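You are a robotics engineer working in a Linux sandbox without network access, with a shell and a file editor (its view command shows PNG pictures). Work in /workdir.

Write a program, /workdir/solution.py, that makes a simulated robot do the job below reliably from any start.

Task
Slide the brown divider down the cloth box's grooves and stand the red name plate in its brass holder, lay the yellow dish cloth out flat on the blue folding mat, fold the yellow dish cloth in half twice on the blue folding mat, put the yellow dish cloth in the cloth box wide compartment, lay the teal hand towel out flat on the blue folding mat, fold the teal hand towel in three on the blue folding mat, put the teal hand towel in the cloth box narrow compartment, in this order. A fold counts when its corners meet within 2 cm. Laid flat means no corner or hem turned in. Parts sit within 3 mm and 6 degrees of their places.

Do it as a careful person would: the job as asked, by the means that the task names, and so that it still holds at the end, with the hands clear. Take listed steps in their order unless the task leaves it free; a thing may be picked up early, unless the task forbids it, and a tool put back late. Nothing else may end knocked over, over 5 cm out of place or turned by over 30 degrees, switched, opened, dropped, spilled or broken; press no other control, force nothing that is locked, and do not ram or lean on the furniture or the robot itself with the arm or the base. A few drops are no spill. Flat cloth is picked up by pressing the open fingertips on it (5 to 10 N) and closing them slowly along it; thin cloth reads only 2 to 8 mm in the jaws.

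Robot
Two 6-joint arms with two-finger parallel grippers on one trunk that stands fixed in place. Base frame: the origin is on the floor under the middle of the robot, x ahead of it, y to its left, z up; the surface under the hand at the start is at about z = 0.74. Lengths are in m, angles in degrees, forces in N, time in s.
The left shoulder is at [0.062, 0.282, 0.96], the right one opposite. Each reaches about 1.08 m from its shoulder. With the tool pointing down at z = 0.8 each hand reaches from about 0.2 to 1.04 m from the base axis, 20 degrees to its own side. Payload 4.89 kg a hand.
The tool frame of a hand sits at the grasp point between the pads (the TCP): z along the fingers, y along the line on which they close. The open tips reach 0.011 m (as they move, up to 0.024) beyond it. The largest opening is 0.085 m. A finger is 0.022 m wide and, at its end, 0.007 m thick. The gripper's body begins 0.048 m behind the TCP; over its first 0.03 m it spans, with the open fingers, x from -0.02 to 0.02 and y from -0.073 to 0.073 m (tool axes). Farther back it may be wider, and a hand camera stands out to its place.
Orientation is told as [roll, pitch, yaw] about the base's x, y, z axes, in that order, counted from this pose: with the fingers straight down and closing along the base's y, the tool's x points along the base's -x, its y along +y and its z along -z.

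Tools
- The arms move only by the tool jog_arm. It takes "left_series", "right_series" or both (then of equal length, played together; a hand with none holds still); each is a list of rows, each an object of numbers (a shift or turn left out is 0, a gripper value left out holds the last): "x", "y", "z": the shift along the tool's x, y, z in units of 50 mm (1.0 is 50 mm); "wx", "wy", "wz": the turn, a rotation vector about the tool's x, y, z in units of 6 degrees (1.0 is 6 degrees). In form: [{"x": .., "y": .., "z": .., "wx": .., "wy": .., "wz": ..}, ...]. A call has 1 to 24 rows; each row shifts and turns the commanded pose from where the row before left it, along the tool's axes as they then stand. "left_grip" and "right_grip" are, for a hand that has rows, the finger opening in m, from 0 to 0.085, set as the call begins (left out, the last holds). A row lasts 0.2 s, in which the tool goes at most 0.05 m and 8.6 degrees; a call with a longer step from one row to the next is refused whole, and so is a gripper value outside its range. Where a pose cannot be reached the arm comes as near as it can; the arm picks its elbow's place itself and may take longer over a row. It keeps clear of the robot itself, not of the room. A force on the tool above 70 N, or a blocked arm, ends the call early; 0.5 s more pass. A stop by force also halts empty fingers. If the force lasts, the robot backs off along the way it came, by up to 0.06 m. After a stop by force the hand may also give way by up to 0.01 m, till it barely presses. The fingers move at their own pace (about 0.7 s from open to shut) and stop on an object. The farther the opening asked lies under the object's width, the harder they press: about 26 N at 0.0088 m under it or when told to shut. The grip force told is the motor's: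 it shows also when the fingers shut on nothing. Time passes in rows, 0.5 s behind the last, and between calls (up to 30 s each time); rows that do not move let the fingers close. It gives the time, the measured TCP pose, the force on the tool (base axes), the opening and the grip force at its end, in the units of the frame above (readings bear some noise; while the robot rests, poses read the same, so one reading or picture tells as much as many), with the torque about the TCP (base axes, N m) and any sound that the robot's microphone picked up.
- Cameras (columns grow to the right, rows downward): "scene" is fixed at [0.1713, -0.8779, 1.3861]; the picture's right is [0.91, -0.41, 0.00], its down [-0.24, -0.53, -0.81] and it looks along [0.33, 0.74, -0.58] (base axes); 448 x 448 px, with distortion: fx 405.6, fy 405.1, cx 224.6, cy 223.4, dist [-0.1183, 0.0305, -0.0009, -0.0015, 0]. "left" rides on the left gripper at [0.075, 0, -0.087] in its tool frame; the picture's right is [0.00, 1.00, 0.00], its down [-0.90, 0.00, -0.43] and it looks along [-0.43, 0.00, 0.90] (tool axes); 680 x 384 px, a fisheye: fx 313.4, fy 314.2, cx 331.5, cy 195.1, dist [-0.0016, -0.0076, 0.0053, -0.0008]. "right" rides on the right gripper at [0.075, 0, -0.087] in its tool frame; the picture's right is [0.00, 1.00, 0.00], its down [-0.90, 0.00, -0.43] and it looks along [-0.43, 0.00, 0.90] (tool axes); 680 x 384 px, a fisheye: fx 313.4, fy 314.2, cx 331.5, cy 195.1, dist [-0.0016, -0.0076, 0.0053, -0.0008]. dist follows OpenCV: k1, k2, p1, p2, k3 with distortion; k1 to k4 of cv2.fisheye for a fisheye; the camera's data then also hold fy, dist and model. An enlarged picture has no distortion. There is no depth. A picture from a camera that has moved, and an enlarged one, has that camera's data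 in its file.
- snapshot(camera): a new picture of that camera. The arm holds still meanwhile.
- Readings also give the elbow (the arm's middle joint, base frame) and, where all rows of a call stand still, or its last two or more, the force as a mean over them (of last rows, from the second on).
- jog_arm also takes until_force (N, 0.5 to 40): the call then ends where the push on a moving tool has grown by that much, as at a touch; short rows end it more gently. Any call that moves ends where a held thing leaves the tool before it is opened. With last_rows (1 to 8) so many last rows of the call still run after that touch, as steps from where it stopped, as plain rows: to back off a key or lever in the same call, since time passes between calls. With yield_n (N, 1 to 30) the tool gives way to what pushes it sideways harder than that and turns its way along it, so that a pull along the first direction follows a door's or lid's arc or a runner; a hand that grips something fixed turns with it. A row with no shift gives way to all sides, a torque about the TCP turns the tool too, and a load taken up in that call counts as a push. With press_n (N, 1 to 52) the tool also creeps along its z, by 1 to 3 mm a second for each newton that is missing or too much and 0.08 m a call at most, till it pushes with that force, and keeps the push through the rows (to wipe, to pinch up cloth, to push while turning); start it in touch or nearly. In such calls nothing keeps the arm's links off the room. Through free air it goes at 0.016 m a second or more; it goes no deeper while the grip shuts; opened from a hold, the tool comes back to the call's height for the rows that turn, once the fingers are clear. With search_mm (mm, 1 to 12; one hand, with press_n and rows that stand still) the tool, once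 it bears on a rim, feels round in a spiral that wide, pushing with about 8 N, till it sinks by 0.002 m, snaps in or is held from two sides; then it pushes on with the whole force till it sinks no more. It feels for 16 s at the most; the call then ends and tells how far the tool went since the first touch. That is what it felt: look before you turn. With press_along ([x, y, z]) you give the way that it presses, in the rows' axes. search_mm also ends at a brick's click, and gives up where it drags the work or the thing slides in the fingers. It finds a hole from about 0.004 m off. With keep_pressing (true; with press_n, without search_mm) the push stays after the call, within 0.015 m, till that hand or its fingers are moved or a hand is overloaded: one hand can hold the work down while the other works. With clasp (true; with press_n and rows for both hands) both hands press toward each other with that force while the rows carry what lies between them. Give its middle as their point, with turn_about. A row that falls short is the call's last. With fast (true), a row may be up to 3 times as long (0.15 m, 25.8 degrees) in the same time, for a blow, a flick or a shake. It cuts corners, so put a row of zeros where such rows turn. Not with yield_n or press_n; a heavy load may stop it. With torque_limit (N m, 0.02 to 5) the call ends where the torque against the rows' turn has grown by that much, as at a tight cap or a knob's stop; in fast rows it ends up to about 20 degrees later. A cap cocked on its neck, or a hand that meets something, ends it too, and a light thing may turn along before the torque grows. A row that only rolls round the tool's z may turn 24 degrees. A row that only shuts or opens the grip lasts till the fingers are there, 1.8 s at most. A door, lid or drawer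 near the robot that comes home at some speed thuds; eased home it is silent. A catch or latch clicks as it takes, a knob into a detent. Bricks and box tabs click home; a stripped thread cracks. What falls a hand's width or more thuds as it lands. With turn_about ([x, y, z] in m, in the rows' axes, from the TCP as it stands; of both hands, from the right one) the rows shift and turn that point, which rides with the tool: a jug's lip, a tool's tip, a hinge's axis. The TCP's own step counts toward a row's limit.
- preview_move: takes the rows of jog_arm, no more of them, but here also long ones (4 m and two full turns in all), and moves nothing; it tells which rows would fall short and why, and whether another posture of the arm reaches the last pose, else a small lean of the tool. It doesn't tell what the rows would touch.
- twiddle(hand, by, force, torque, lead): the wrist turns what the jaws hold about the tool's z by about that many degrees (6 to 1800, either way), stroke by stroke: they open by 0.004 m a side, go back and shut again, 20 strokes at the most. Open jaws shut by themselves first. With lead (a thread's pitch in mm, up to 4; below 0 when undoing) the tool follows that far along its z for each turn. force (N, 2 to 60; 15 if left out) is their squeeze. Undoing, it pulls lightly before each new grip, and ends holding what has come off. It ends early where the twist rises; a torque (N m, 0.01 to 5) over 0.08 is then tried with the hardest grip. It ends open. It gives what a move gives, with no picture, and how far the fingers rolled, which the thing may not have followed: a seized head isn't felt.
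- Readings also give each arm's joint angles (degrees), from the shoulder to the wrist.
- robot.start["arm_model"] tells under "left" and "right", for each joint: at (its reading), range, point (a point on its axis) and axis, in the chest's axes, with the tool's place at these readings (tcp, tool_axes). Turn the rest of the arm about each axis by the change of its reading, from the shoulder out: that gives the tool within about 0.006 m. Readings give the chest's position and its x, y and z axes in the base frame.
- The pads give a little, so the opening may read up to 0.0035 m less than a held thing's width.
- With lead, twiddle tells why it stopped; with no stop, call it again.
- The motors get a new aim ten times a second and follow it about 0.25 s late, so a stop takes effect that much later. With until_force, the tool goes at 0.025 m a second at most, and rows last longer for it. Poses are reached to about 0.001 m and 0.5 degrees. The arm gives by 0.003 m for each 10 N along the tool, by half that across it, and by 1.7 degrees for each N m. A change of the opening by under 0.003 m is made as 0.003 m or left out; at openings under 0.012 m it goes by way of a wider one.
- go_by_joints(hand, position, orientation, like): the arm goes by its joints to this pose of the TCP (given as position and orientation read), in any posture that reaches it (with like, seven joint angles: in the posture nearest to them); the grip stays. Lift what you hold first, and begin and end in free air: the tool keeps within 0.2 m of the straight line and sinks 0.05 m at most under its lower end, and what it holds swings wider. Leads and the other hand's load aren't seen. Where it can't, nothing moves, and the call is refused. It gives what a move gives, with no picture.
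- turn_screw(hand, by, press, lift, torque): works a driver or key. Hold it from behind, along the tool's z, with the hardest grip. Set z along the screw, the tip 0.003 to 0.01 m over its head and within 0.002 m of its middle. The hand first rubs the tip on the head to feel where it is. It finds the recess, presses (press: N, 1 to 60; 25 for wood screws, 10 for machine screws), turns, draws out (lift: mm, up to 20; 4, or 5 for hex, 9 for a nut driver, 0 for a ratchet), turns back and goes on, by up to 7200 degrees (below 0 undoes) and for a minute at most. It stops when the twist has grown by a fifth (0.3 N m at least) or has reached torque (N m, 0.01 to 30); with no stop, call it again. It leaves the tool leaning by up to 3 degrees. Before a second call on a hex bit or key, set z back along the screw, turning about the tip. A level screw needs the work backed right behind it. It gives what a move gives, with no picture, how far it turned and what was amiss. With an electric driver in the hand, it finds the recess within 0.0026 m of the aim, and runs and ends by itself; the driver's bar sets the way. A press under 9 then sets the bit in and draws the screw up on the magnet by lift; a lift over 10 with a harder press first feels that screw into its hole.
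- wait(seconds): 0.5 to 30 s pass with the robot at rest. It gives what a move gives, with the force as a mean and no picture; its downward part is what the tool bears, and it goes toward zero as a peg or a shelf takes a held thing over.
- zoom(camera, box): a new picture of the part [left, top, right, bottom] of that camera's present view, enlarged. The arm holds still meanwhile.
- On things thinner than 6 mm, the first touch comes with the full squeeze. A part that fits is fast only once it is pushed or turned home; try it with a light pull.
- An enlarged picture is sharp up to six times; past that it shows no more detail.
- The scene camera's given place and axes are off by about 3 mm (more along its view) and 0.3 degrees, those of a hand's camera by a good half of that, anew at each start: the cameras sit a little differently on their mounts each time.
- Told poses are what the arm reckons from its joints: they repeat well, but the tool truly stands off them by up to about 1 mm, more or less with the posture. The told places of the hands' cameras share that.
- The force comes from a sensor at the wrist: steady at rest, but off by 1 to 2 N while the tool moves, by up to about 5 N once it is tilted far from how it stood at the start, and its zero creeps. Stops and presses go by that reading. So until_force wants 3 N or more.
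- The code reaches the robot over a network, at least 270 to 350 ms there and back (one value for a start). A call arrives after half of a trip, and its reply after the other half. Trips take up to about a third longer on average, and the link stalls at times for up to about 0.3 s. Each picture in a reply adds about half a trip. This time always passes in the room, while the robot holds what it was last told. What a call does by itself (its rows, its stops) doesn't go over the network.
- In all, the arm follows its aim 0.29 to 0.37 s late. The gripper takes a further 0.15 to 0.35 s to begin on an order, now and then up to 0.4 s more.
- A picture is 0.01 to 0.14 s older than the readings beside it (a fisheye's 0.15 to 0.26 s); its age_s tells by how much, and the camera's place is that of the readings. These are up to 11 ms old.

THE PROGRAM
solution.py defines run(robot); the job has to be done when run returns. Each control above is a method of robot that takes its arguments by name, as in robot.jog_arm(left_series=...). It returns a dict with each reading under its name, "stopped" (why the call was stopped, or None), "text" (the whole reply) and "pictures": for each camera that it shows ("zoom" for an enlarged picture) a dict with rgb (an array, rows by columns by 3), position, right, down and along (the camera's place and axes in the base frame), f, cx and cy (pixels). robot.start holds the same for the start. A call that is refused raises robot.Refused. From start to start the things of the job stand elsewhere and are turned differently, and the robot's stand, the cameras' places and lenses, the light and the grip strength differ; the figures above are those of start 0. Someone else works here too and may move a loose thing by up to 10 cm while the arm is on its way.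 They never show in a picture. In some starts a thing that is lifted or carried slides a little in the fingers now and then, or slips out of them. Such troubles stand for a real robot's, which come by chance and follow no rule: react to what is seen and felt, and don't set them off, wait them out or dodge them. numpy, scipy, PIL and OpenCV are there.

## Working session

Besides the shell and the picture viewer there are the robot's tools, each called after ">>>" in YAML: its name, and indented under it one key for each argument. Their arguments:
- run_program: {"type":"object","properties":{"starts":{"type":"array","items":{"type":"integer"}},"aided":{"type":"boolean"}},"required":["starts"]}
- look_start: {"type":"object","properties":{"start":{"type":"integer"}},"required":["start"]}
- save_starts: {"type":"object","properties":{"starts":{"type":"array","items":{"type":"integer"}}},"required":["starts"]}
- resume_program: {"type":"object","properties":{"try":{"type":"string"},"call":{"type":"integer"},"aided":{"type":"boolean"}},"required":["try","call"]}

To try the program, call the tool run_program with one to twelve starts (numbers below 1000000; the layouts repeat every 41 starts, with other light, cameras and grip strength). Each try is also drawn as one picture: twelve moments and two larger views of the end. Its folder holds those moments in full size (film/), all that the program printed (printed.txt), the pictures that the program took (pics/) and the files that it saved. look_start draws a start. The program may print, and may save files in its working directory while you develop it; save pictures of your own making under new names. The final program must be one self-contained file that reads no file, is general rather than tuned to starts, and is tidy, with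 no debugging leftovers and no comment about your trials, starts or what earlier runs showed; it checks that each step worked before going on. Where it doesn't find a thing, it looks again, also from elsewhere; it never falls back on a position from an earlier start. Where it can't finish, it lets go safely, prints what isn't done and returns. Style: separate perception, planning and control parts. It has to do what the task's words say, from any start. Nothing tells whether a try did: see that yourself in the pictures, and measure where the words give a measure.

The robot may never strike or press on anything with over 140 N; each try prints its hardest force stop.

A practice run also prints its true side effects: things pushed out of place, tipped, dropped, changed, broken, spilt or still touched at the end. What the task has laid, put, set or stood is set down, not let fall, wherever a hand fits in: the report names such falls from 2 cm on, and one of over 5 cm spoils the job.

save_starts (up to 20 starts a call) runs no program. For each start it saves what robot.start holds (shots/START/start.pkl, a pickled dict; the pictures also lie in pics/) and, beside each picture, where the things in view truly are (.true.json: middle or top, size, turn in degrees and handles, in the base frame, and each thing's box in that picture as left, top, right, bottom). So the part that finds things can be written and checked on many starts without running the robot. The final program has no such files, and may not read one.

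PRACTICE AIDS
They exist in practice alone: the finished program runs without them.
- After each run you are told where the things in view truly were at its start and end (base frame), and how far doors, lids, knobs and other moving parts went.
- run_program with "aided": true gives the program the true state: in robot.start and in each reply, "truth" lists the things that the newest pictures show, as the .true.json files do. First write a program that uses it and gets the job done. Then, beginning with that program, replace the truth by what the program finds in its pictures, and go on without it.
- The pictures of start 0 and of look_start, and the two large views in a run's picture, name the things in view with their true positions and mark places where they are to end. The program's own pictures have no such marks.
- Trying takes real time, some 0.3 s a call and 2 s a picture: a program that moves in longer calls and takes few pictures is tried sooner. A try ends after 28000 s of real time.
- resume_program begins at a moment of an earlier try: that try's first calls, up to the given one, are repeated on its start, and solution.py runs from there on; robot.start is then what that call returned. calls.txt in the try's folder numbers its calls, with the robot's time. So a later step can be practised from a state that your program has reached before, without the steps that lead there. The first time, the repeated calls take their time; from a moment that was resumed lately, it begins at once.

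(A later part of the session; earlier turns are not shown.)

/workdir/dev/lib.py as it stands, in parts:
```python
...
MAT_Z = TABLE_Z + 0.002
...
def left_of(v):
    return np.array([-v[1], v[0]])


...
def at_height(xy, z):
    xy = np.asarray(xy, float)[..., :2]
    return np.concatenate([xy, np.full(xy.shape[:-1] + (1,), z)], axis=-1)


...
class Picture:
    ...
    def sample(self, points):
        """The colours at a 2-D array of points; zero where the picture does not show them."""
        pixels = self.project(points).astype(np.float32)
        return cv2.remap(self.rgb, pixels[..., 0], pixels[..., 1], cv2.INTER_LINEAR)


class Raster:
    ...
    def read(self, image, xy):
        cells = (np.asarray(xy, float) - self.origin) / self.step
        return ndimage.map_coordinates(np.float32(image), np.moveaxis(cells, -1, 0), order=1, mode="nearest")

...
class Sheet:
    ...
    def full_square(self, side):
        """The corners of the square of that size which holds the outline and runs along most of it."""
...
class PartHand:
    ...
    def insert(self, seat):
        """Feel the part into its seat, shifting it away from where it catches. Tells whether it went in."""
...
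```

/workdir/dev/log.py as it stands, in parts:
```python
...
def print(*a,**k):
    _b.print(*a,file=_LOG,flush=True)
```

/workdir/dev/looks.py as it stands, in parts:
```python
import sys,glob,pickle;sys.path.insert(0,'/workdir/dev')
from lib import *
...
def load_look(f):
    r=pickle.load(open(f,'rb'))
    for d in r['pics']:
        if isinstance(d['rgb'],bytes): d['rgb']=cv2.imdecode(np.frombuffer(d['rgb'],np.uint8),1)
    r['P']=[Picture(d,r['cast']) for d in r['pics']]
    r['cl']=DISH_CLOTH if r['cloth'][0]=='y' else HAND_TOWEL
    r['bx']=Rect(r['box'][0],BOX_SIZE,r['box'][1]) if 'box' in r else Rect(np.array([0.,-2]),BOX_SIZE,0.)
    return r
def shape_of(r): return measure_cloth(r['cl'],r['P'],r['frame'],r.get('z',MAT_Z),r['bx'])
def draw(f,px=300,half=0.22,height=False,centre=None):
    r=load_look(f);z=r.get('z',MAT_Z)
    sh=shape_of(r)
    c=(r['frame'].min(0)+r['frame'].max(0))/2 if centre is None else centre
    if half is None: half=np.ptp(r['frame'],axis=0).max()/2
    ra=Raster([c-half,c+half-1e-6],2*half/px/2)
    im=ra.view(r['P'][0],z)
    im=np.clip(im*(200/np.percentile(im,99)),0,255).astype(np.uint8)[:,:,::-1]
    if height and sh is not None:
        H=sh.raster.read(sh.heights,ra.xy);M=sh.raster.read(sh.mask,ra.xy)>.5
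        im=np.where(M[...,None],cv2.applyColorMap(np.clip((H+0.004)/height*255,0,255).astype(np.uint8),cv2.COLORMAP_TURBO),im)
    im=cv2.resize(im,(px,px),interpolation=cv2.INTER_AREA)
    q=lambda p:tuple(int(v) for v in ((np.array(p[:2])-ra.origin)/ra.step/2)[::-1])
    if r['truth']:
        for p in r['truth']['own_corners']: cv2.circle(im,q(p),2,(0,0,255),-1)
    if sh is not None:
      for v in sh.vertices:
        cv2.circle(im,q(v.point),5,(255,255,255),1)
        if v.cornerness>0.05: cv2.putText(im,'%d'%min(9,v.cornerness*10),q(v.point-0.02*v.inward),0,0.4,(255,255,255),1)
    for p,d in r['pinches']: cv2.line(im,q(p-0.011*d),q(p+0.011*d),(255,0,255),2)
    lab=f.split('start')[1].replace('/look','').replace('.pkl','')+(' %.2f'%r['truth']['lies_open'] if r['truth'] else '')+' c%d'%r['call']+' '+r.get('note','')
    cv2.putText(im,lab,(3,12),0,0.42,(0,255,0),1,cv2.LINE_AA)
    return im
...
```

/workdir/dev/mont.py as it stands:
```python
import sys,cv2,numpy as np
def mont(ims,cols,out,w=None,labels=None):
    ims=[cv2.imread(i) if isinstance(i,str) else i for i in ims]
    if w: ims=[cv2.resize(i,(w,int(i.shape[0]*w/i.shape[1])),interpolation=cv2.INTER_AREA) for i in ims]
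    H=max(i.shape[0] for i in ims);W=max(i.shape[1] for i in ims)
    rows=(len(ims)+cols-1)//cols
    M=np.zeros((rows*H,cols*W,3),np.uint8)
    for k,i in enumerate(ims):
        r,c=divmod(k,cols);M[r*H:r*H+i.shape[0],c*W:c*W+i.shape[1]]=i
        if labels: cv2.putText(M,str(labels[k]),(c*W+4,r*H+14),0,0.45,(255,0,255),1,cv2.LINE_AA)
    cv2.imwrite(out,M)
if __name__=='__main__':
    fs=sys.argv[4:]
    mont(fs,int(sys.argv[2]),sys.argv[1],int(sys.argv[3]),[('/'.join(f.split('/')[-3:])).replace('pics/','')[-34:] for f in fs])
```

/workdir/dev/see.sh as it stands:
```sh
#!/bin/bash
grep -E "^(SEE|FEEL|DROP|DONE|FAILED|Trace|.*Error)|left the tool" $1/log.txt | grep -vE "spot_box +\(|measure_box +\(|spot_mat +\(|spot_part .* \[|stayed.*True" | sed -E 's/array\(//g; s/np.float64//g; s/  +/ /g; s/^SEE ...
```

View /tmp/m.png

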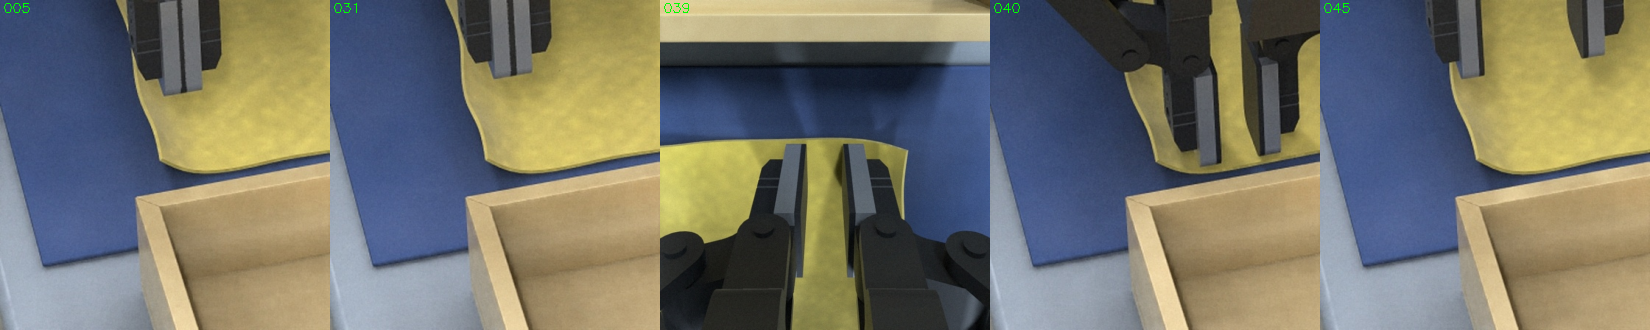

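```bash
cd /workdir; cat > dev/f2log.py <<'E'
import sys,re,glob,numpy as np
tag=sys.argv[1]
for p in sys.argv[2:]:
    L=open(p+'/log.txt').read().split('\n')
    for i,l in enumerate(L):
        if l.strip()!='NOTE '+tag: continue
        C=lambda l:np.array([[float(v) for v in c.split(',')] for c in l.split()[1:]])
        j=i
        while not L[j].startswith('   C'): j-=1
        c0=C(L[j]);cs=[];shut=None;j=i+1;tips=None
        while not L[j].startswith('LOOK'):
            if L[j].startswith('   C'): cs.append(C(L[j]))
            if L[j].startswith('NOTE') and shut is None: shut=len(cs)-1;jaw=L[j][5:]
            j+=1
        if shut is None: continue
        d=cs[shut]-c0
        print(p.split('start')[1].ljust(3),jaw.ljust(10),'pinch moved',' '.join('%3d,%3d'%tuple(x[:2]) for x in d),'| end',' '.join('%3d,%3d,%2d'%(*(x[:2]-cs[-1][:,:2].mean(0)),x[2]) for x in cs[-1]))
E
python3 dev/f2log.py F2 runs/063_start*; python3 dev/f2log.py F1 runs/063_start*
```

```text
11  l3.8/r6.4  pinch moved -22, -2 -20,  4   9,  1  16, -4 | end  -9, -6,12  -6, -9, 1  11, 20, 1   4, -5, 1
11  l0.0/r3.2  pinch moved  -4,-10  -9,-12  11,-18   1,-10 | end 148,  4, 1 109, -8, 6 -139,-11, 4 -119, 15,13
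13  l4.3/r7.2  pinch moved  -3, -9 -14, -8  26, -3  21,  3 | end -42,-19, 8  65,  8, 9  71,  8,16 -95,  1, 1
13  l7.6/r8.9  pinch moved  18,  0  14,  0 -27,  5 -24, -1 | end   8,  0, 1  -8,  5, 1 -10,  0,17  10, -7,28
14  l3.3/r3.3  pinch moved  36, 21  38, 17 -29,  0 -30,  2 | end  16,  6, 3   2, -4,28  -5, -6, 1 -13,  4, 1
14  l2.2/r3.0  pinch moved  15, -5 -26,  0 -27,  5   5,  1 | end -126,  0,18 121, -2,20 126,  6,10 -121, -4,10
17  l3.9/r6.5  pinch moved  21, -2  19,  2 -18, 10 -15, -1 | end  -4,  5, 6  -2,  4, 5   7, -1, 3   0, -9, 1
17  l4.7/r6.0  pinch moved  24,  8  -5,-10  -8,-22  26,  3 | end  21, -5, 1 -17,  7,23 -17,  6,10  13, -8, 5
18  l8.0/r4.8  pinch moved -20,  1 -24, -5  20, -6  15, -2 | end   3,  5,16  -4, -5,11   2, -2, 1  -1,  1, 1
20  l6.0/r3.2  pinch moved -19,  6 -20, 10  31, 13  31,  7 | end  -6,  0, 1  -6,  3, 3  12,  4, 1   1, -6,20
21  l3.2/r4.5  pinch moved -20,  1  14, -3  17, -4 -26, -1 | end  -3,  5, 1  -1,  7, 3   0,  4,17   4,-17, 1
22  l4.4/r3.2  pinch moved  25, 11 -21,  2 -26, -5  28,  5 | end  -7,  6, 6   3,  3, 5   6,  1, 7  -2,-11, 1
22  l5.2/r5.2  pinch moved -24, -3 -20,  0  13, -1  20, -4 | end -19,-10, 1  47, 14,13   6,  8, 6 -33,-12, 6
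4   l4.8/r6.1  pinch moved  26, 14  29, 10 -27,  3 -24,  6 | end  -4,  2, 2  -4, -7, 1  -4,  0,11  12,  5, 1
6   l4.0/r7.5  pinch moved -19,  4  -9,  1  13, -1  23, -4 | end   0,  3, 1  -3,  1, 8   0,  9,17   3,-13,24
6   l2.3/r4.0  pinch moved -27,  8   9, -4  19, -2 -26, -1 | end 123,  9, 1 -119, -5, 9 -125, -2,10 121, -2,11
11  l2.6/r2.6  pinch moved   0,-12  -5, 13  -7, 18   1,-13 | end 142,  5,10 137, -3, 1 -144,  1,13 -135, -3,20
11  l2.6/r1.9  pinch moved   7, 17  -5,-20  -6,-29   6,  6 | end 152,  2, 1 118, -8, 5 -149, -7, 4 -120, 12,13
13  l2.4/r2.9  pinch moved   4, 20  -1,-18   0,-18   2, 17 | end 147,-14, 8 132,  1, 2 -143,  5,17 -136,  8, 8
13  l2.9/r1.9  pinch moved  -4,-19   3, 16   4, 20  -3,-15 | end -143,  1,16 -121, -1,15 137,  2,11 127, -2,25
14  l4.4/r1.9  pinch moved   2, 16   0,-16   0,-10   1, 21 | end -142,  1, 1 -132,  1,20 142,  5,11 133, -8,10
14  l3.3/r2.2  pinch moved  -6,-18  -1,-10  -4, 11  -4, 19 | end -144,  3,17 134,  0,15 142,  2, 4 -133, -6, 7
17  l3.1/r4.4  pinch moved  -2,-18   4, 15   6, 26  -3,-20 | end -143, 10, 2 -141, 11, 1 146,-10, 1 139,-11, 6
17  l3.9/r2.3  pinch moved  -3, 17  -1, 18  -2,-13  -3,-17 | end -140,  4, 2 139, -6,10 142,  0,18 -141,  0, 4
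18  l3.2/r4.8  pinch moved   1, 13   2,-20   2,-16   2, 13 | end 140,  0, 2 138,  1, 3 -140,  3,21 -138, -4,11
20  l7.2/r2.0  pinch moved  -3,-11  -3, 19  -5, 17  -3,-18 | end 138,  5,18 142,  3, 4 -144, -1, 1 -136, -7,17
21  l2.5/r3.5  pinch moved   4, 13  -2, 15   2,-17   2,-18 | end 144, -2,10 -138,  1, 5 -142,  0,14 136,  0,14
22  l2.8/r2.4  pinch moved   1, 15   0, 16   0,-18   2,-15 | end -147, -2, 1 140,  2, 1 144,  1, 2 -137, -1,12
22  l2.0/r2.4  pinch moved   2,-16  -1, 15  -1, 16   1,-16 | end 147,  2, 1 128, -8, 7 -140,  1, 9 -134,  5,15
4   l3.2/r4.0  pinch moved   2, 14   2,-20   3,-19   2, 20 | end -145,  1, 1 -138, -2,16 142,  2, 6 142,  0, 1
6   l2.9/r2.0  pinch moved   0,-25  -4, 16  -5, 19   1,-16 | end 140, -6,18 135, -3, 1 -145,  3, 5 -131,  6,19
6   l2.9/r2.0  pinch moved   3, 18   0, 17  -1,-15   1,-18 | end 143,  1, 1 -134, -1, 9 -144,  0,15 135,  0,10
```

```bash
cd /workdir; cat src/20_plan_arm.py; sed -n 1,190p src/00_head.py
```

```text
# =============================================================================
# Planning: reach, clearance and viewpoints
# =============================================================================

ARM_BASE = {"left": np.array([0.06, 0.42, 0.96]), "right": np.array([0.06, -0.42, 0.96])}
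UPPER_ARM, FOREARM = 0.425, 0.392
WRIST_ACROSS, WRIST_AHEAD, WRIST_TO_TCP = 0.127, 0.100, 0.242
WRIST_RANGE, MOST_FIRST_LEAN = 171.0, 19.0
HAND_CLEARANCE, ROOM_CLEARANCE = 0.022, 0.003


def arm_plane(hand, pose):
    """The bearing of the arm's plane, and the distance and height of the forearm's end in it."""
    fingers = pose.axes[:, 2]
    wrist = pose.tip - (TIP_REACH + WRIST_TO_TCP) * fingers - ARM_BASE[hand]
    span = max(np.hypot(wrist[0], wrist[1]), 1.01 * WRIST_ACROSS)
    azimuth = bearing(wrist) + SIDE[hand] * np.degrees(np.arcsin(WRIST_ACROSS / span))
    ahead = unit([-fingers[2], fingers[:2] @ direction(azimuth)])
    return azimuth, np.array([np.sqrt(span ** 2 - WRIST_ACROSS ** 2), wrist[2]]) - WRIST_AHEAD * ahead


def spare_reach(hand, pose):
    """How much farther the arm could stretch at this pose."""
    return UPPER_ARM + FOREARM - np.linalg.norm(arm_plane(hand, pose)[1])


def wrist_turn(hand, pose):
    """The angle of the arm's last joint at this pose."""
    azimuth, axes = arm_plane(hand, pose)[0], pose.axes
    ahead = np.cross(axes[:, 2], at_height(direction(azimuth + 90.0), 0.0))
    return wrap(bearing(-ahead @ axes), around=pose.yaw - azimuth)


def sideways(pose, way):
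    """The part of a level vector along which the hand can lean with both fingertips staying level."""
    return direction(pose.yaw) * np.clip(2.0 * direction(pose.yaw) @ way, -1.0, 1.0)


def within_reach(hand, pose, spare=0.015, level=False):
    """The pose, leaning toward the shoulder as far as the arm needs."""
    home = unit((ARM_BASE[hand] - pose.tip)[:2])
    home = sideways(pose, home) if level else home
    for _ in range(50):
        if spare_reach(hand, pose) >= spare:
            break
        pose = replace(pose, lean=pose.lean + home)
    return pose


@dataclass
class Obstacle:
    footprint: Rect
    top: float


def hand_spheres(hand, pose):
    """Centres and radii of spheres that cover the fingers, gripper, camera, wrist and forearm."""
    half = pose.opening / 2
    parts = [(0, 0, z, 0.041) for z in (-0.095, -0.135, -0.175, -0.22, -0.262)] + [(0.081, 0, -0.1, 0.03)]
    for side in (1, -1):
        parts += [(0, side * (half + 0.002), 0.015, 0.009), (0, side * (half + 0.004), -0.004, 0.012),
                  (0, side * (half + 0.02), -0.027, 0.016), (0, side * (0.046 + 0.2 * half), -0.061, 0.019)]
    parts = np.array(parts)
    azimuth, end = arm_plane(hand, pose)
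    length = np.linalg.norm(end)
    along = (length ** 2 + UPPER_ARM ** 2 - FOREARM ** 2) / (2 * length)
    elbow = along * unit(end) + np.sqrt(max(UPPER_ARM ** 2 - along ** 2, 0.0)) * left_of(unit(end))
    elbow, end = (ARM_BASE[hand] + at_height(point[0] * direction(azimuth), point[1]) for point in (elbow, end))
    bend = end + at_height(WRIST_ACROSS * direction(azimuth - 90.0 * SIDE[hand]), 0.0)
    wrist = pose.tcp - WRIST_TO_TCP * pose.axes[:, 2]
    links = np.vstack([(wrist + bend) / 2, np.linspace(1.15 * bend - 0.15 * end, end, 3), np.linspace(end, elbow, 6)[1:]])
    return (np.vstack([pose.tcp + parts[:, :3] @ pose.axes.T, links]),
            np.r_[parts[:, 3], np.full(len(links) - 1, 0.043), 0.06])


def hand_gap(poses):
    """The free space between the two hands."""
    if len(poses) < 2:
        return np.inf
    (first, first_radii), (second, second_radii) = (hand_spheres(h, p) for h, p in poses.items())
    return np.min(np.linalg.norm(first[:, None] - second, axis=2) - first_radii[:, None] - second_radii)


def room_gap(hand, pose, obstacles):
    """The free space between a hand and the nearest obstacle."""
    centres, radii = hand_spheres(hand, pose)
    gap = np.inf
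    for obstacle in obstacles:
        outside = np.column_stack([np.abs(obstacle.footprint.local(centres)) - obstacle.footprint.size / 2,
                                   centres[:, 2] - obstacle.top])
        gap = min(gap, np.min(np.linalg.norm(outside.clip(0), axis=1) - radii))
    return gap


def ways_to_follow(hand, track, obstacles):
    """The track as the hand can follow it: with the camera on either side, where that is possible."""
    track = [within_reach(hand, pose, spare=0.008, level=pose.opening > 0.0) for pose in track]
    if any(spare_reach(hand, pose) < 0.0 for pose in track):
        return []
    wrist = np.array([wrist_turn(hand, pose) for pose in track])
    ways = [[replace(pose, yaw=pose.yaw + turn) for pose in track]
            for turn in np.arange(-540.0, 541.0, 180.0) if np.abs(wrist + turn).max() < WRIST_RANGE]
    return [way for way in ways if all(room_gap(hand, pose, obstacles) >= ROOM_CLEARANCE for pose in way)]


def assign_hands(tracks, parking, obstacles):
    """Give each of one or two tracks of poses a hand, the wrists leaning apart as far as they must.

    Returns the waypoints, each {hand: Pose} in the tracks' order; or None if the hands have no room.
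    """
    apart = [unit((first.tip - last.tip)[:2]) for first, last in zip(tracks[0], tracks[-1])]
    options = []
    for hands in (HANDS, HANDS[::-1]):
        if any(SIDE[hands[0]] * way[1] < -0.35 for way in apart):
            continue
        for lean in (0.0, 6.0, 12.0, 18.0) if len(tracks) == 2 else (0.0,):
            ways = [ways_to_follow(hand, [replace(p, lean=p.lean + lean * sideways(p, sign * a))
                                          for p, a in zip(track, apart)], obstacles)
                    for hand, track, sign in zip(hands, tracks, (1, -1))]
            for choice in product(*ways):
                path = [dict(zip(hands, poses)) for poses in zip(*choice)]
                gap = min(hand_gap({**parking, **poses}) for poses in path)
                tilts = [[distance(p.lean, q.lean) for p, q in zip(way, track)] for way, track in zip(choice, tracks)]
                turn = sum(abs(way[0].yaw) for way in choice)
                if gap >= HAND_CLEARANCE and max(tilt[0] for tilt in tilts) <= MOST_FIRST_LEAN:
                    options.append((sum(3 * tilt[0] + max(tilt) for tilt in tilts) - 100 * min(gap, 0.06) - gap + turn / 200, path))
            if options and options[-1][0] < 4 * lean:
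                break
    return min(options, key=lambda option: option[0])[1] if options else None


def route(starts, goals, clear, obstacles):
    """Waypoints from starts to goals, the fingertips above `clear` and the hands apart on the way."""
    def raised(poses, aside=(0.0, 0.0)):
        poses = {hand: pose.at(max(pose.tip[2], clear)) for hand, pose in poses.items()}
        for hand, way in zip(HANDS, aside):
            if way:
                poses[hand] = replace(poses[hand].shifted((0.0, SIDE[hand] * way)), lean=np.zeros(2))
        return {hand: within_reach(hand, pose, spare=0.004) for hand, pose in poses.items()}

    def margin(poses):
        return min(hand_gap(poses) - HAND_CLEARANCE, *(room_gap(h, p, obstacles) - 0.01 for h, p in poses.items()))

    enough = min(0.005, margin(raised(starts)) - 0.003, margin(raised(goals)) - 0.003)
    options = []
    for aside in ((0.0, 0.0), (0.04, 0.04), (0.0, 0.12), (0.09, 0.09), (0.0, 0.24), (0.15, 0.15), (-0.06, 0.1)):
        stages = [raised(starts), raised(starts, aside), raised(goals, aside), raised(goals)]
        least = min(margin({hand: first[hand].toward(second[hand], share) for hand in HANDS})
                    for first, second, count in zip(stages, stages[1:], (3, 12, 3))
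                    for share in np.linspace(0, 1, count))
        options.append((least, stages + [goals]))
        if least >= enough:
            break
    return max(options, key=lambda option: option[0])[1]


def viewpoint(eye, target, yaw=0.0):
    """The pose that puts the camera at `eye`, the target's row amid those clear of the fingers."""
    ahead = direction(yaw)
    sight = np.degrees(np.arctan2((target - eye)[:2] @ ahead, eye[2] - target[2]))
    pose = Pose(np.zeros(3), yaw, ahead * (CAMERA_TILT - 14.5 - sight))
    return replace(pose, tip=eye + pose.axes @ ([0.0, 0.0, TIP_REACH] - CAMERA_MOUNT))


def reachable_eye(hand, eye, target, obstacles):
    """The camera's place, drawn back toward the shoulder as far as the arm and the room ask."""
    back = at_height(unit((ARM_BASE[hand] - eye)[:2]), 0.0)
    for _ in range(60):
        pose = viewpoint(eye, target)
        if spare_reach(hand, pose) >= 0.015 and room_gap(hand, replace(pose, opening=WIDE_OPEN), obstacles) > 0.0:
            break
        eye = eye + 0.01 * back
    return eye


def overhead_viewpoint(hand, target, height, obstacles, back=0.02):
    return viewpoint(reachable_eye(hand, target + [-back, 0.0, height], target, obstacles), target)


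def stereo_viewpoints(hand, region, z, obstacles, spread):
    """Three camera places over a region, not in one line, as near to overhead as the arm reaches."""
    target = at_height((region.min(axis=0) + region.max(axis=0)) / 2, z)
    height = float(np.clip(1.32 * np.ptp(region[:, 0]), 0.27, 0.54))
    eye = reachable_eye(hand, target + [0.0, 0.0, height], target, obstacles)
    offsets = spread * height * np.array([[0, 0, 0], [-0.3, SIDE[hand], 0], [-1, 0.1 * SIDE[hand], 0]])
    return [viewpoint(reachable_eye(hand, eye + offset, target, obstacles), target) for offset in offsets]


def nearer_hand(xy):
    return "left" if xy[1] > 0.0 else "right"


def lookouts(likely, obstacles, height, back):
    """Hands and poses from which to search the table, beginning with the likely place."""
    for xy in (likely, (0.62, 0.1), (0.62, -0.2), (0.62, -0.45), (0.85, -0.3), (0.85, 0.02), (0.6, 0.3), (0.48, 0.02)):
        yield nearer_hand(xy), overhead_viewpoint(nearer_hand(xy), at_height(xy, TABLE_Z), height, obstacles, back)


def calibration_poses(mat):
    """Both hands over the mat's sides, their cameras facing three ways in turn."""
    return [{hand: Pose(at_height(mat.world([-0.06, 0.17 * SIDE[hand]]), TABLE_Z + 0.21), yaw) for hand in HANDS}
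            for yaw in (-90.0, 0.0, 90.0)]


def room_obstacles(mat):
    """The wall behind the table and the cupboard to its left."""
    return [Obstacle(Rect(mat.world(centre), np.array(size), 0.0), 2.0)
            for centre, size in (((0.6, 0.0), (0.4, 3.0)), ((0.3, 0.835), (0.8, 0.6)))]


def box_obstacles(box, parts):
    """The walls of the box and the parts that sit in it."""
    walls = [Rect(box.world(way * (box.size - BOX_WALL) / 2), np.where(way, BOX_WALL, box.size), box.yaw)
             for way in np.array([[1, 0], [-1, 0], [0, 1], [0, -1]])]
    return ([Obstacle(wall, BOX_RIM_Z) for wall in walls]
            + [Obstacle(Rect(part.seat(box).centre[:2], part.size[:2], box.yaw), BOX_FLOOR_Z + part.height) for part in parts])


def parking_pose(hand, mat):
    return Pose(at_height(mat.world([-0.2, 0.3 * SIDE[hand]]), TABLE_Z + 0.26), 0.0)

"""Fit the cloth box with its divider and name plate, then flatten, fold and stow two cloths.

Parts: geometry, perception (pictures -> things), planning (things -> poses),
control (poses -> robot calls) and the job, which looks, acts and checks.
Lengths are in metres, angles in degrees, all in the base frame.
"""
from dataclasses import dataclass, field, replace
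from itertools import combinations, product

import cv2
import numpy as np
from scipy import ndimage
from scipy.optimize import least_squares, minimize
from scipy.spatial.transform import Rotation

HANDS = ("left", "right")
SIDE = {"left": 1.0, "right": -1.0}
OTHER = {"left": "right", "right": "left"}

TABLE_Z = 0.740
MAT_Z = TABLE_Z + 0.002
BOX_FLOOR_Z = TABLE_Z + 0.006
TIP_REACH = 0.024                     # shut fingertips beyond the TCP
FINGER_HALF_WIDTH = 0.011
FINGERTIP = 0.007                     # thickness of a finger's end
WIDE_OPEN = 0.085
CAMERA_MOUNT = np.array([0.075, 0.0, -0.087])
CAMERA_TILT = 25.5
CAMERA_CLEAR_ROWS = 232               # picture rows that the fingers never cover


class StepFailed(Exception):
    """A step of the job could not be finished."""


# =============================================================================
# Geometry
# =============================================================================

TOOL_DOWN = np.diag([-1.0, 1.0, -1.0])


def unit(v):
    v = np.asarray(v, float)
    return v / max(np.linalg.norm(v), 1e-9)


def distance(a, b):
    return float(np.linalg.norm(np.subtract(a, b)))


def direction(degrees):
    return np.array([np.cos(np.radians(degrees)), np.sin(np.radians(degrees))])


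def bearing(v):
    return float(np.degrees(np.arctan2(v[1], v[0])))


def left_of(v):
    return np.array([-v[1], v[0]])


def turned(v, degrees):
    return np.linalg.norm(v) * direction(bearing(v) + degrees)


def wrap(angle, around=0.0, period=360.0):
    return (angle - around + period / 2) % period + around - period / 2


def at_height(xy, z):
    xy = np.asarray(xy, float)[..., :2]
    return np.concatenate([xy, np.full(xy.shape[:-1] + (1,), z)], axis=-1)


def ramp(value, zero, one):
    """0 at `zero`, 1 at `one`, linear in between."""
    return float(np.clip((value - zero) / (one - zero), 0.0, 1.0))


def crossing(first, second):
    """Where two lines, each a point and a direction, meet."""
    normals = np.array([left_of(first[1]), left_of(second[1])])
    return np.linalg.lstsq(normals, [normals[0] @ first[0], normals[1] @ second[0]], rcond=None)[0]


def outside(outline, points):
    """How far each point lies outside an outline (negative: inside)."""
    return np.array([-cv2.pointPolygonTest(np.float32(outline), tuple(map(float, point)), True) for point in points])


def rotation(vector):
    return cv2.Rodrigues(np.radians(np.asarray(vector, float)))[0]


def leaning(lean):
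    """The rotation that tips the vertical toward the level vector `lean` (degrees)."""
    return rotation([-lean[1], lean[0], 0.0])


@dataclass
class Pose:
    """A hand's pose: where its shut fingertips are, where its camera faces, how its wrist leans."""
    tip: np.ndarray
    yaw: float
    lean: np.ndarray = field(default_factory=lambda: np.zeros(2))
    opening: float = 0.0

    @classmethod
    def from_tool(cls, tcp, axes):
        up = -axes[:, 2]
        lean = unit(up[:2]) * np.degrees(np.arccos(np.clip(up[2], -1, 1)))
        upright = leaning(lean).T @ axes @ TOOL_DOWN
        return cls(tcp + TIP_REACH * axes[:, 2], bearing(upright[:, 0]), lean)

    @property
    def axes(self):
        return leaning(self.lean) @ rotation([0.0, 0.0, self.yaw]) @ TOOL_DOWN

    @property
    def tcp(self):
        return self.tip - TIP_REACH * self.axes[:, 2]

    def shifted(self, xy=(0.0, 0.0), z=0.0):
        return replace(self, tip=self.tip + [xy[0], xy[1], z])

    def at(self, z):
        return replace(self, tip=at_height(self.tip, z))

    def toward(self, other, share):
        return Pose(self.tip + share * (other.tip - self.tip),
                    self.yaw + share * (other.yaw - self.yaw),
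                    self.lean + share * (other.lean - self.lean), other.opening)


@dataclass
class Rect:
    """A level rectangle; size[0] runs along `yaw`."""
    centre: np.ndarray
    size: np.ndarray
    yaw: float

    @classmethod
    def around(cls, points):
        """The smallest rectangle round the points, its first axis nearest to the base's x."""
        centre, size, angle = cv2.minAreaRect(np.float32(points))
        yaw = wrap(angle, period=90.0)
        swapped = round((angle - yaw) / 90.0) % 2
        return cls(np.array(centre), np.array(size[::-1] if swapped else size), yaw)

    @property
    def axes(self):
        return np.array([direction(self.yaw), direction(self.yaw + 90.0)])

    def world(self, local):
        return self.centre + np.asarray(local, float) @ self.axes

    def local(self, world):
        return (np.asarray(world, float)[..., :2] - self.centre) @ self.axes.T

    def corners(self, margin=0.0):
        """Counter-clockwise, from the near right one."""
        return self.world(np.array([[-1, -1], [1, -1], [1, 1], [-1, 1]]) * (self.size / 2 + margin))

    def overhang(self, points):
        """How far each point lies outside (negative: inside)."""
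        return np.max(np.abs(self.local(points)) - self.size / 2, axis=-1)


@dataclass
class Frame:
    """Where a rigid thing is: its middle, and its axes as columns."""
    centre: np.ndarray
    axes: np.ndarray

    def world(self, local):
        return self.centre + np.asarray(local, float) @ self.axes.T

    def local(self, world):
        return (np.asarray(world, float) - self.centre) @ self.axes

    def moved(self, shift=(0.0, 0.0, 0.0), turn=(0.0, 0.0, 0.0)):
        """Shifted along its own axes and turned about them."""
        return Frame(self.world(shift), self.axes @ rotation(turn))

    def raised(self, z):
        return Frame(self.centre + [0.0, 0.0, z], self.axes)
```

```bash
cd /workdir; sed -n 1,134p src/10_camera.py
```

```text
# =============================================================================
# Perception: cameras and colours
# =============================================================================

MAT_CHROMA = np.array([-0.18, 0.35])  # log(R/G), log(B/G) under neutral light


def camera_place(data, mount):
    """A camera's position and axes, set right by how it sits on its mount (mm and tenths of a degree)."""
    axes = np.array([data["right"], data["down"], data["along"]], float)
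    return data["position"] + mount[:3] @ axes / 1000.0, rotation(np.divide(mount[3:], 10.0)) @ axes


class Picture:
    """A hand camera's picture, with the camera's colour cast and mounting error taken off."""

    def __init__(self, data, cast=(0.0, 0.0), mount=(0.0,) * 6):
        self.data = data
        self.position, self.axes = camera_place(data, mount)
        self.focal = np.array([data["f"], data.get("fy", data["f"])])
        self.middle = np.array([data["cx"], data["cy"]])
        self.fisheye = data.get("model") == "fisheye"
        gain = np.exp([-cast[0], 0.0, -cast[1]])
        self.rgb = ((np.asarray(data["rgb"]) + 2.0) * gain).astype(np.float32)

    def project(self, points):
        seen = (np.asarray(points, float) - self.position) @ self.axes.T
        if self.fisheye:
            radius = np.hypot(seen[..., 0], seen[..., 1]) + 1e-12
            angle = np.arctan2(radius, seen[..., 2])
            scale = angle * np.polyval([*self.data["dist"][::-1], 1.0], angle ** 2) / radius
        else:
            scale = 1.0 / np.maximum(seen[..., 2], 1e-6)
        return self.middle + self.focal * seen[..., :2] * scale[..., None]

    def rays(self, pixels):
        """The lines of sight through pixels of an enlarged picture."""
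        return at_height((pixels - self.middle) / self.focal, 1.0) @ self.axes

    def sample(self, points):
        """The colours at a 2-D array of points; zero where the picture does not show them."""
        pixels = self.project(points).astype(np.float32)
        return cv2.remap(self.rgb, pixels[..., 0], pixels[..., 1], cv2.INTER_LINEAR)


class Raster:
    """A metric grid on a level plane: rows along x, columns along y."""

    def __init__(self, points, step, margin=0.0):
        points = np.asarray(points, float)[:, :2]
        self.origin, self.step = points.min(axis=0) - margin, step
        self.shape = tuple(np.ceil((np.ptp(points, axis=0) + 2 * margin) / step).astype(int))
        self.xy = self.origin + step * np.stack(np.indices(self.shape), axis=-1)

    def view(self, picture, z):
        return picture.sample(at_height(self.xy, z))

    def read(self, image, xy):
        cells = (np.asarray(xy, float) - self.origin) / self.step
        return ndimage.map_coordinates(np.float32(image), np.moveaxis(cells, -1, 0), order=1, mode="nearest")

    def disc(self, diameter):
        width = 2 * int(round(diameter / self.step / 2)) + 1
        return cv2.getStructuringElement(cv2.MORPH_ELLIPSE, (width, width))

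    def blob(self, mask, thinnest, least_area):
        """The largest patch of the mask that is nowhere too thin, holes filled; or None."""
        mask = cv2.morphologyEx(np.uint8(mask), cv2.MORPH_OPEN, self.disc(thinnest))
        count, labels, stats, _ = cv2.connectedComponentsWithStats(mask)
        areas = stats[1:, cv2.CC_STAT_AREA] * self.step ** 2
        if count < 2 or areas.max() < least_area:
            return None
        return ndimage.binary_fill_holes(labels == 1 + areas.argmax())

    def outline(self, mask, spacing=0.001):
        """The mask's border, counter-clockwise in even steps."""
        borders, _ = cv2.findContours(np.uint8(mask), cv2.RETR_EXTERNAL, cv2.CHAIN_APPROX_NONE)
        ring = self.origin + self.step * max(borders, key=len)[:, 0, ::-1]
        if cv2.contourArea(np.float32(ring), oriented=True) < 0:
            ring = ring[::-1]
        ring = ndimage.gaussian_filter1d(ring, 1.0, axis=0, mode="wrap")
        ring = np.vstack([ring, ring[:1]])
        run = np.r_[0.0, np.cumsum(np.linalg.norm(np.diff(ring, axis=0), axis=1))]
        marks = np.arange(0.0, run[-1], spacing)
        return np.column_stack([np.interp(marks, run, ring[:, k]) for k in (0, 1)])


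def chroma(rgb, blur=1.0):
    """log(R/G) and log(B/G): colour without brightness."""
    logs = np.log((cv2.GaussianBlur(rgb, (0, 0), blur) if blur else rgb) + 0.5)
    return logs[..., 0] - logs[..., 1], logs[..., 2] - logs[..., 1]


def is_blue(red, blue):
    return (blue > 0.18) & (red < -0.03) & (red > -0.45)


def is_wood(red, blue):
    return (blue < -0.13) & (red > 0.04)


def redness(red, blue):
    """Zero for the table, the mat and the pale wood, in light or shade."""
    return red + 0.48 * blue


def is_brown(red, blue):
    return (redness(red, blue) > 0.075) & (redness(red, blue) < 0.3) & (blue < 0.12)


def is_red(red, blue):
    return redness(red, blue) > 0.38


def is_yellow(red, blue):
    return (blue < -0.42) & (red < 0.1 - 0.25 * blue)


def is_yellowish(red, blue):
    return (blue < -0.22) & (red < 0.15 - 0.25 * blue)


def is_deep_yellow(red, blue):
    return (blue < -0.58) & (red < 0.1 - 0.25 * blue)


def is_teal(red, blue):
    return (red < -0.35) & (blue < 0.1)


def is_tealish(red, blue):
    return (red < -0.2 - 0.5 * np.maximum(blue, 0.0)) & (blue < 0.14)
```

```bash
cd /workdir; cat > dev/tex1.py <<'E'
import sys;sys.path.insert(0,'/workdir/dev')
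from looks import *
def material(f,step=0.0007):
    r=load_look(f);c=np.array(r['truth']['own_corners'])[:,:2];sh=shape_of(r);S=r['cl'].side
    sq=sh.sheet.full_square(S);sq=sq[[np.linalg.norm(sq-p,axis=1).argmin() for p in c]]
    n=int(S/step);u,v=np.indices((n,n))/n
    xy=sq[0]+u[...,None]*(sq[1]-sq[0])+v[...,None]*(sq[3]-sq[0])
    im=r['P'][0].sample(at_height(xy,MAT_Z+0.0015))
    g=np.log(im.sum(2)+10);up=np.sign(left_of(c[1]-c[0])@(c[3]-c[0]))
    return g,up
def band(g,a,b):
    d=cv2.GaussianBlur(g,(0,0),a)-cv2.GaussianBlur(g,(0,0),b);d/=np.sqrt(cv2.GaussianBlur(d*d,(0,0),8)+1e-8);return d[20:-20,20:-20]
R='runs/063_start';ims=[]
for f in ['11/look_05','11/look_25','11/look_28','21/look_05','4/look_17','4/look_15']:
    g,up=material(R+f+'.pkl');d=band(g,0.9,4)
    ac=np.fft.fftshift(np.fft.irfft2(np.abs(np.fft.rfft2(d,(2*len(d),)*2))**2));ac/=ac.max()
    pk=(ac==ndimage.maximum_filter(ac,15))&(ac>0.07)
    print(f,up,[(tuple(((np.array(p)-len(d))*0.7).round()),round(float(ac[tuple(p)]),2)) for p in np.argwhere(pk)][:12])
    ims.append(cv2.resize(np.uint8(np.clip(128+50*d,0,255)),(400,400))[...,None].repeat(3,2))
mont(ims,3,'/tmp/m.png')
E
python3 dev/tex1.py 2>&1 | sed 's/np.float64//g'
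```

```text
11/look_05 -1.0 [(((0.0), (0.0)), 1.0)]
11/look_25 -1.0 [(((0.0), (0.0)), 1.0)]
11/look_28 1.0 [(((0.0), (0.0)), 1.0)]
21/look_05 -1.0 [(((0.0), (0.0)), 1.0)]
4/look_17 1.0 [(((0.0), (0.0)), 1.0)]
4/look_15 -1.0 [(((0.0), (0.0)), 1.0)]
```

View /tmp/m.png

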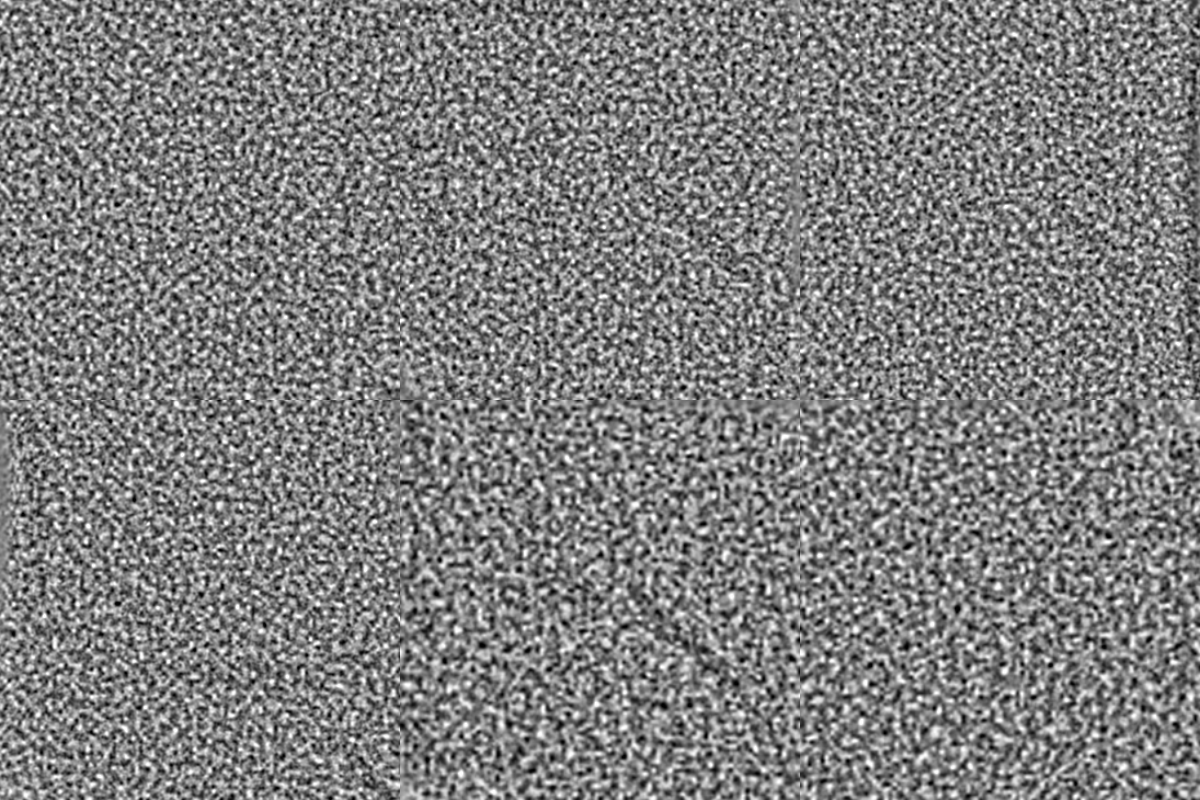

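```bash
cd /workdir; cat >> dev/tex1.py <<'E'
D={f:band(material(R+f+'.pkl')[0],0.9,4) for f in ['11/look_05','11/look_25','11/look_28','21/look_05','4/look_17','4/look_15']}
for a,b in (('11/look_05','11/look_25'),('11/look_05','11/look_28'),('11/look_05','21/look_05'),('4/look_17','4/look_15')):
    out=[]
    for (i,j) in ((30,30),(140,140),(30,250),(250,250)):
        m=cv2.matchTemplate(D[b],D[a][i:i+40,j:j+40],cv2.TM_CCOEFF_NORMED);p=np.unravel_index(m.argmax(),m.shape);v=m.max()
        m[max(0,p[0]-5):p[0]+6,max(0,p[1]-5):p[1]+6]=0
        out.append('%.2f/%.2f (%d,%d)'%(v,m.max(),p[0]-i,p[1]-j))
    print(a,b,out)
E
python3 dev/tex1.py 2>&1 | tail -4
```

```text
11/look_05 11/look_25 ['0.75/0.35 (-1,6)', '0.76/0.35 (0,4)', '0.77/0.38 (0,6)', '0.80/0.34 (-2,6)']
11/look_05 11/look_28 ['0.35/0.31 (80,97)', '0.36/0.35 (117,-11)', '0.36/0.32 (227,9)', '0.36/0.33 (-114,-198)']
11/look_05 21/look_05 ['0.67/0.38 (-2,4)', '0.75/0.35 (-1,1)', '0.72/0.35 (-1,-1)', '0.82/0.34 (-2,1)']
4/look_17 4/look_15 ['0.50/0.32 (2,-2)', '0.43/0.34 (-1,0)', '0.33/0.33 (109,-63)', '0.35/0.32 (-1,-4)']
```

```bash
cd /workdir; sed -i '/^R=/,$d' dev/tex1.py; cat >> dev/tex1.py <<'E'
R='runs/063_start'
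F=['11/look_05','11/look_28','13/look_05','13/look_10','18/look_03','4/look_07','4/look_17','4/look_15','4/look_24','13/look_27','13/look_43','18/look_14','20/look_19','21/look_12']
M={f:material(R+f+'.pkl') for f in F}
for sig in ((0.9,4),(1.5,8)):
  D={f:band(M[f][0],*sig) for f in F}
  for a,bs in ((F[0],F[1:6]),(F[6],F[7:])):
    for b in bs:
        out=[]
        for k in range(8):
            I=np.ascontiguousarray(np.rot90(D[b] if k<4 else D[b].T,k))
            m=cv2.matchTemplate(I,D[a][100:170,100:170],cv2.TM_CCOEFF_NORMED);p=np.unravel_index(m.argmax(),m.shape)
            out.append((round(float(m.max()),2),k,int(p[0]-100),int(p[1]-100)))
        print(sig,a,M[a][1],b,M[b][1],sorted(out)[::-1][:2])
E
python3 dev/tex1.py 2>&1
```

```text
(0.9, 4) 11/look_05 -1.0 11/look_28 1.0 [(0.24, 6, 30, 128), (0.23, 0, -84, -2)]
(0.9, 4) 11/look_05 -1.0 13/look_05 1.0 [(0.22, 0, -86, -4), (0.21, 5, 108, 175)]
(0.9, 4) 11/look_05 -1.0 13/look_10 1.0 [(0.23, 7, -62, -56), (0.23, 6, 31, 126)]
(0.9, 4) 11/look_05 -1.0 18/look_03 1.0 [(0.21, 6, -79, 190), (0.21, 5, 106, 174)]
(0.9, 4) 11/look_05 -1.0 4/look_07 -1.0 [(0.85, 0, 0, 1), (0.24, 5, -83, -38)]
(0.9, 4) 4/look_17 1.0 4/look_15 -1.0 [(0.44, 0, -1, 0), (0.22, 6, 79, 125)]
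(0.9, 4) 4/look_17 1.0 4/look_24 1.0 [(0.82, 0, -1, 1), (0.2, 7, -84, 31)]
(0.9, 4) 4/look_17 1.0 13/look_27 -1.0 [(0.42, 0, -2, 0), (0.21, 4, 32, -57)]
(0.9, 4) 4/look_17 1.0 13/look_43 -1.0 [(0.46, 0, -1, 0), (0.21, 4, 74, -42)]
(0.9, 4) 4/look_17 1.0 18/look_14 -1.0 [(0.45, 0, -2, 1), (0.22, 6, 77, 129)]
(0.9, 4) 4/look_17 1.0 20/look_19 -1.0 [(0.44, 0, 0, 2), (0.23, 6, 75, 127)]
(0.9, 4) 4/look_17 1.0 21/look_12 -1.0 [(0.39, 0, -2, -2), (0.2, 6, 81, 127)]
(1.5, 8) 11/look_05 -1.0 11/look_28 1.0 [(0.3, 6, 166, -42), (0.27, 0, -84, -2)]
(1.5, 8) 11/look_05 -1.0 13/look_05 1.0 [(0.26, 1, 107, 78), (0.25, 6, 32, 127)]
(1.5, 8) 11/look_05 -1.0 13/look_10 1.0 [(0.29, 7, 142, 109), (0.27, 6, 167, -42)]
(1.5, 8) 11/look_05 -1.0 18/look_03 1.0 [(0.26, 7, 142, 109), (0.26, 6, 137, 133)]
(1.5, 8) 11/look_05 -1.0 4/look_07 -1.0 [(0.89, 0, 0, 1), (0.32, 5, -83, -37)]
(1.5, 8) 4/look_17 1.0 4/look_15 -1.0 [(0.54, 0, -1, 0), (0.26, 4, -7, 32)]
(1.5, 8) 4/look_17 1.0 4/look_24 1.0 [(0.78, 0, -1, 1), (0.28, 4, 21, -21)]
(1.5, 8) 4/look_17 1.0 13/look_27 -1.0 [(0.51, 0, -1, 0), (0.33, 5, 45, 125)]
(1.5, 8) 4/look_17 1.0 13/look_43 -1.0 [(0.63, 0, -1, 0), (0.36, 4, 18, -22)]
(1.5, 8) 4/look_17 1.0 18/look_14 -1.0 [(0.58, 0, -2, 0), (0.29, 6, -3, 99)]
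(1.5, 8) 4/look_17 1.0 20/look_19 -1.0 [(0.51, 0, 0, 2), (0.34, 2, -63, 17)]
(1.5, 8) 4/look_17 1.0 21/look_12 -1.0 [(0.48, 0, -2, -3), (0.28, 3, -76, -56)]
```

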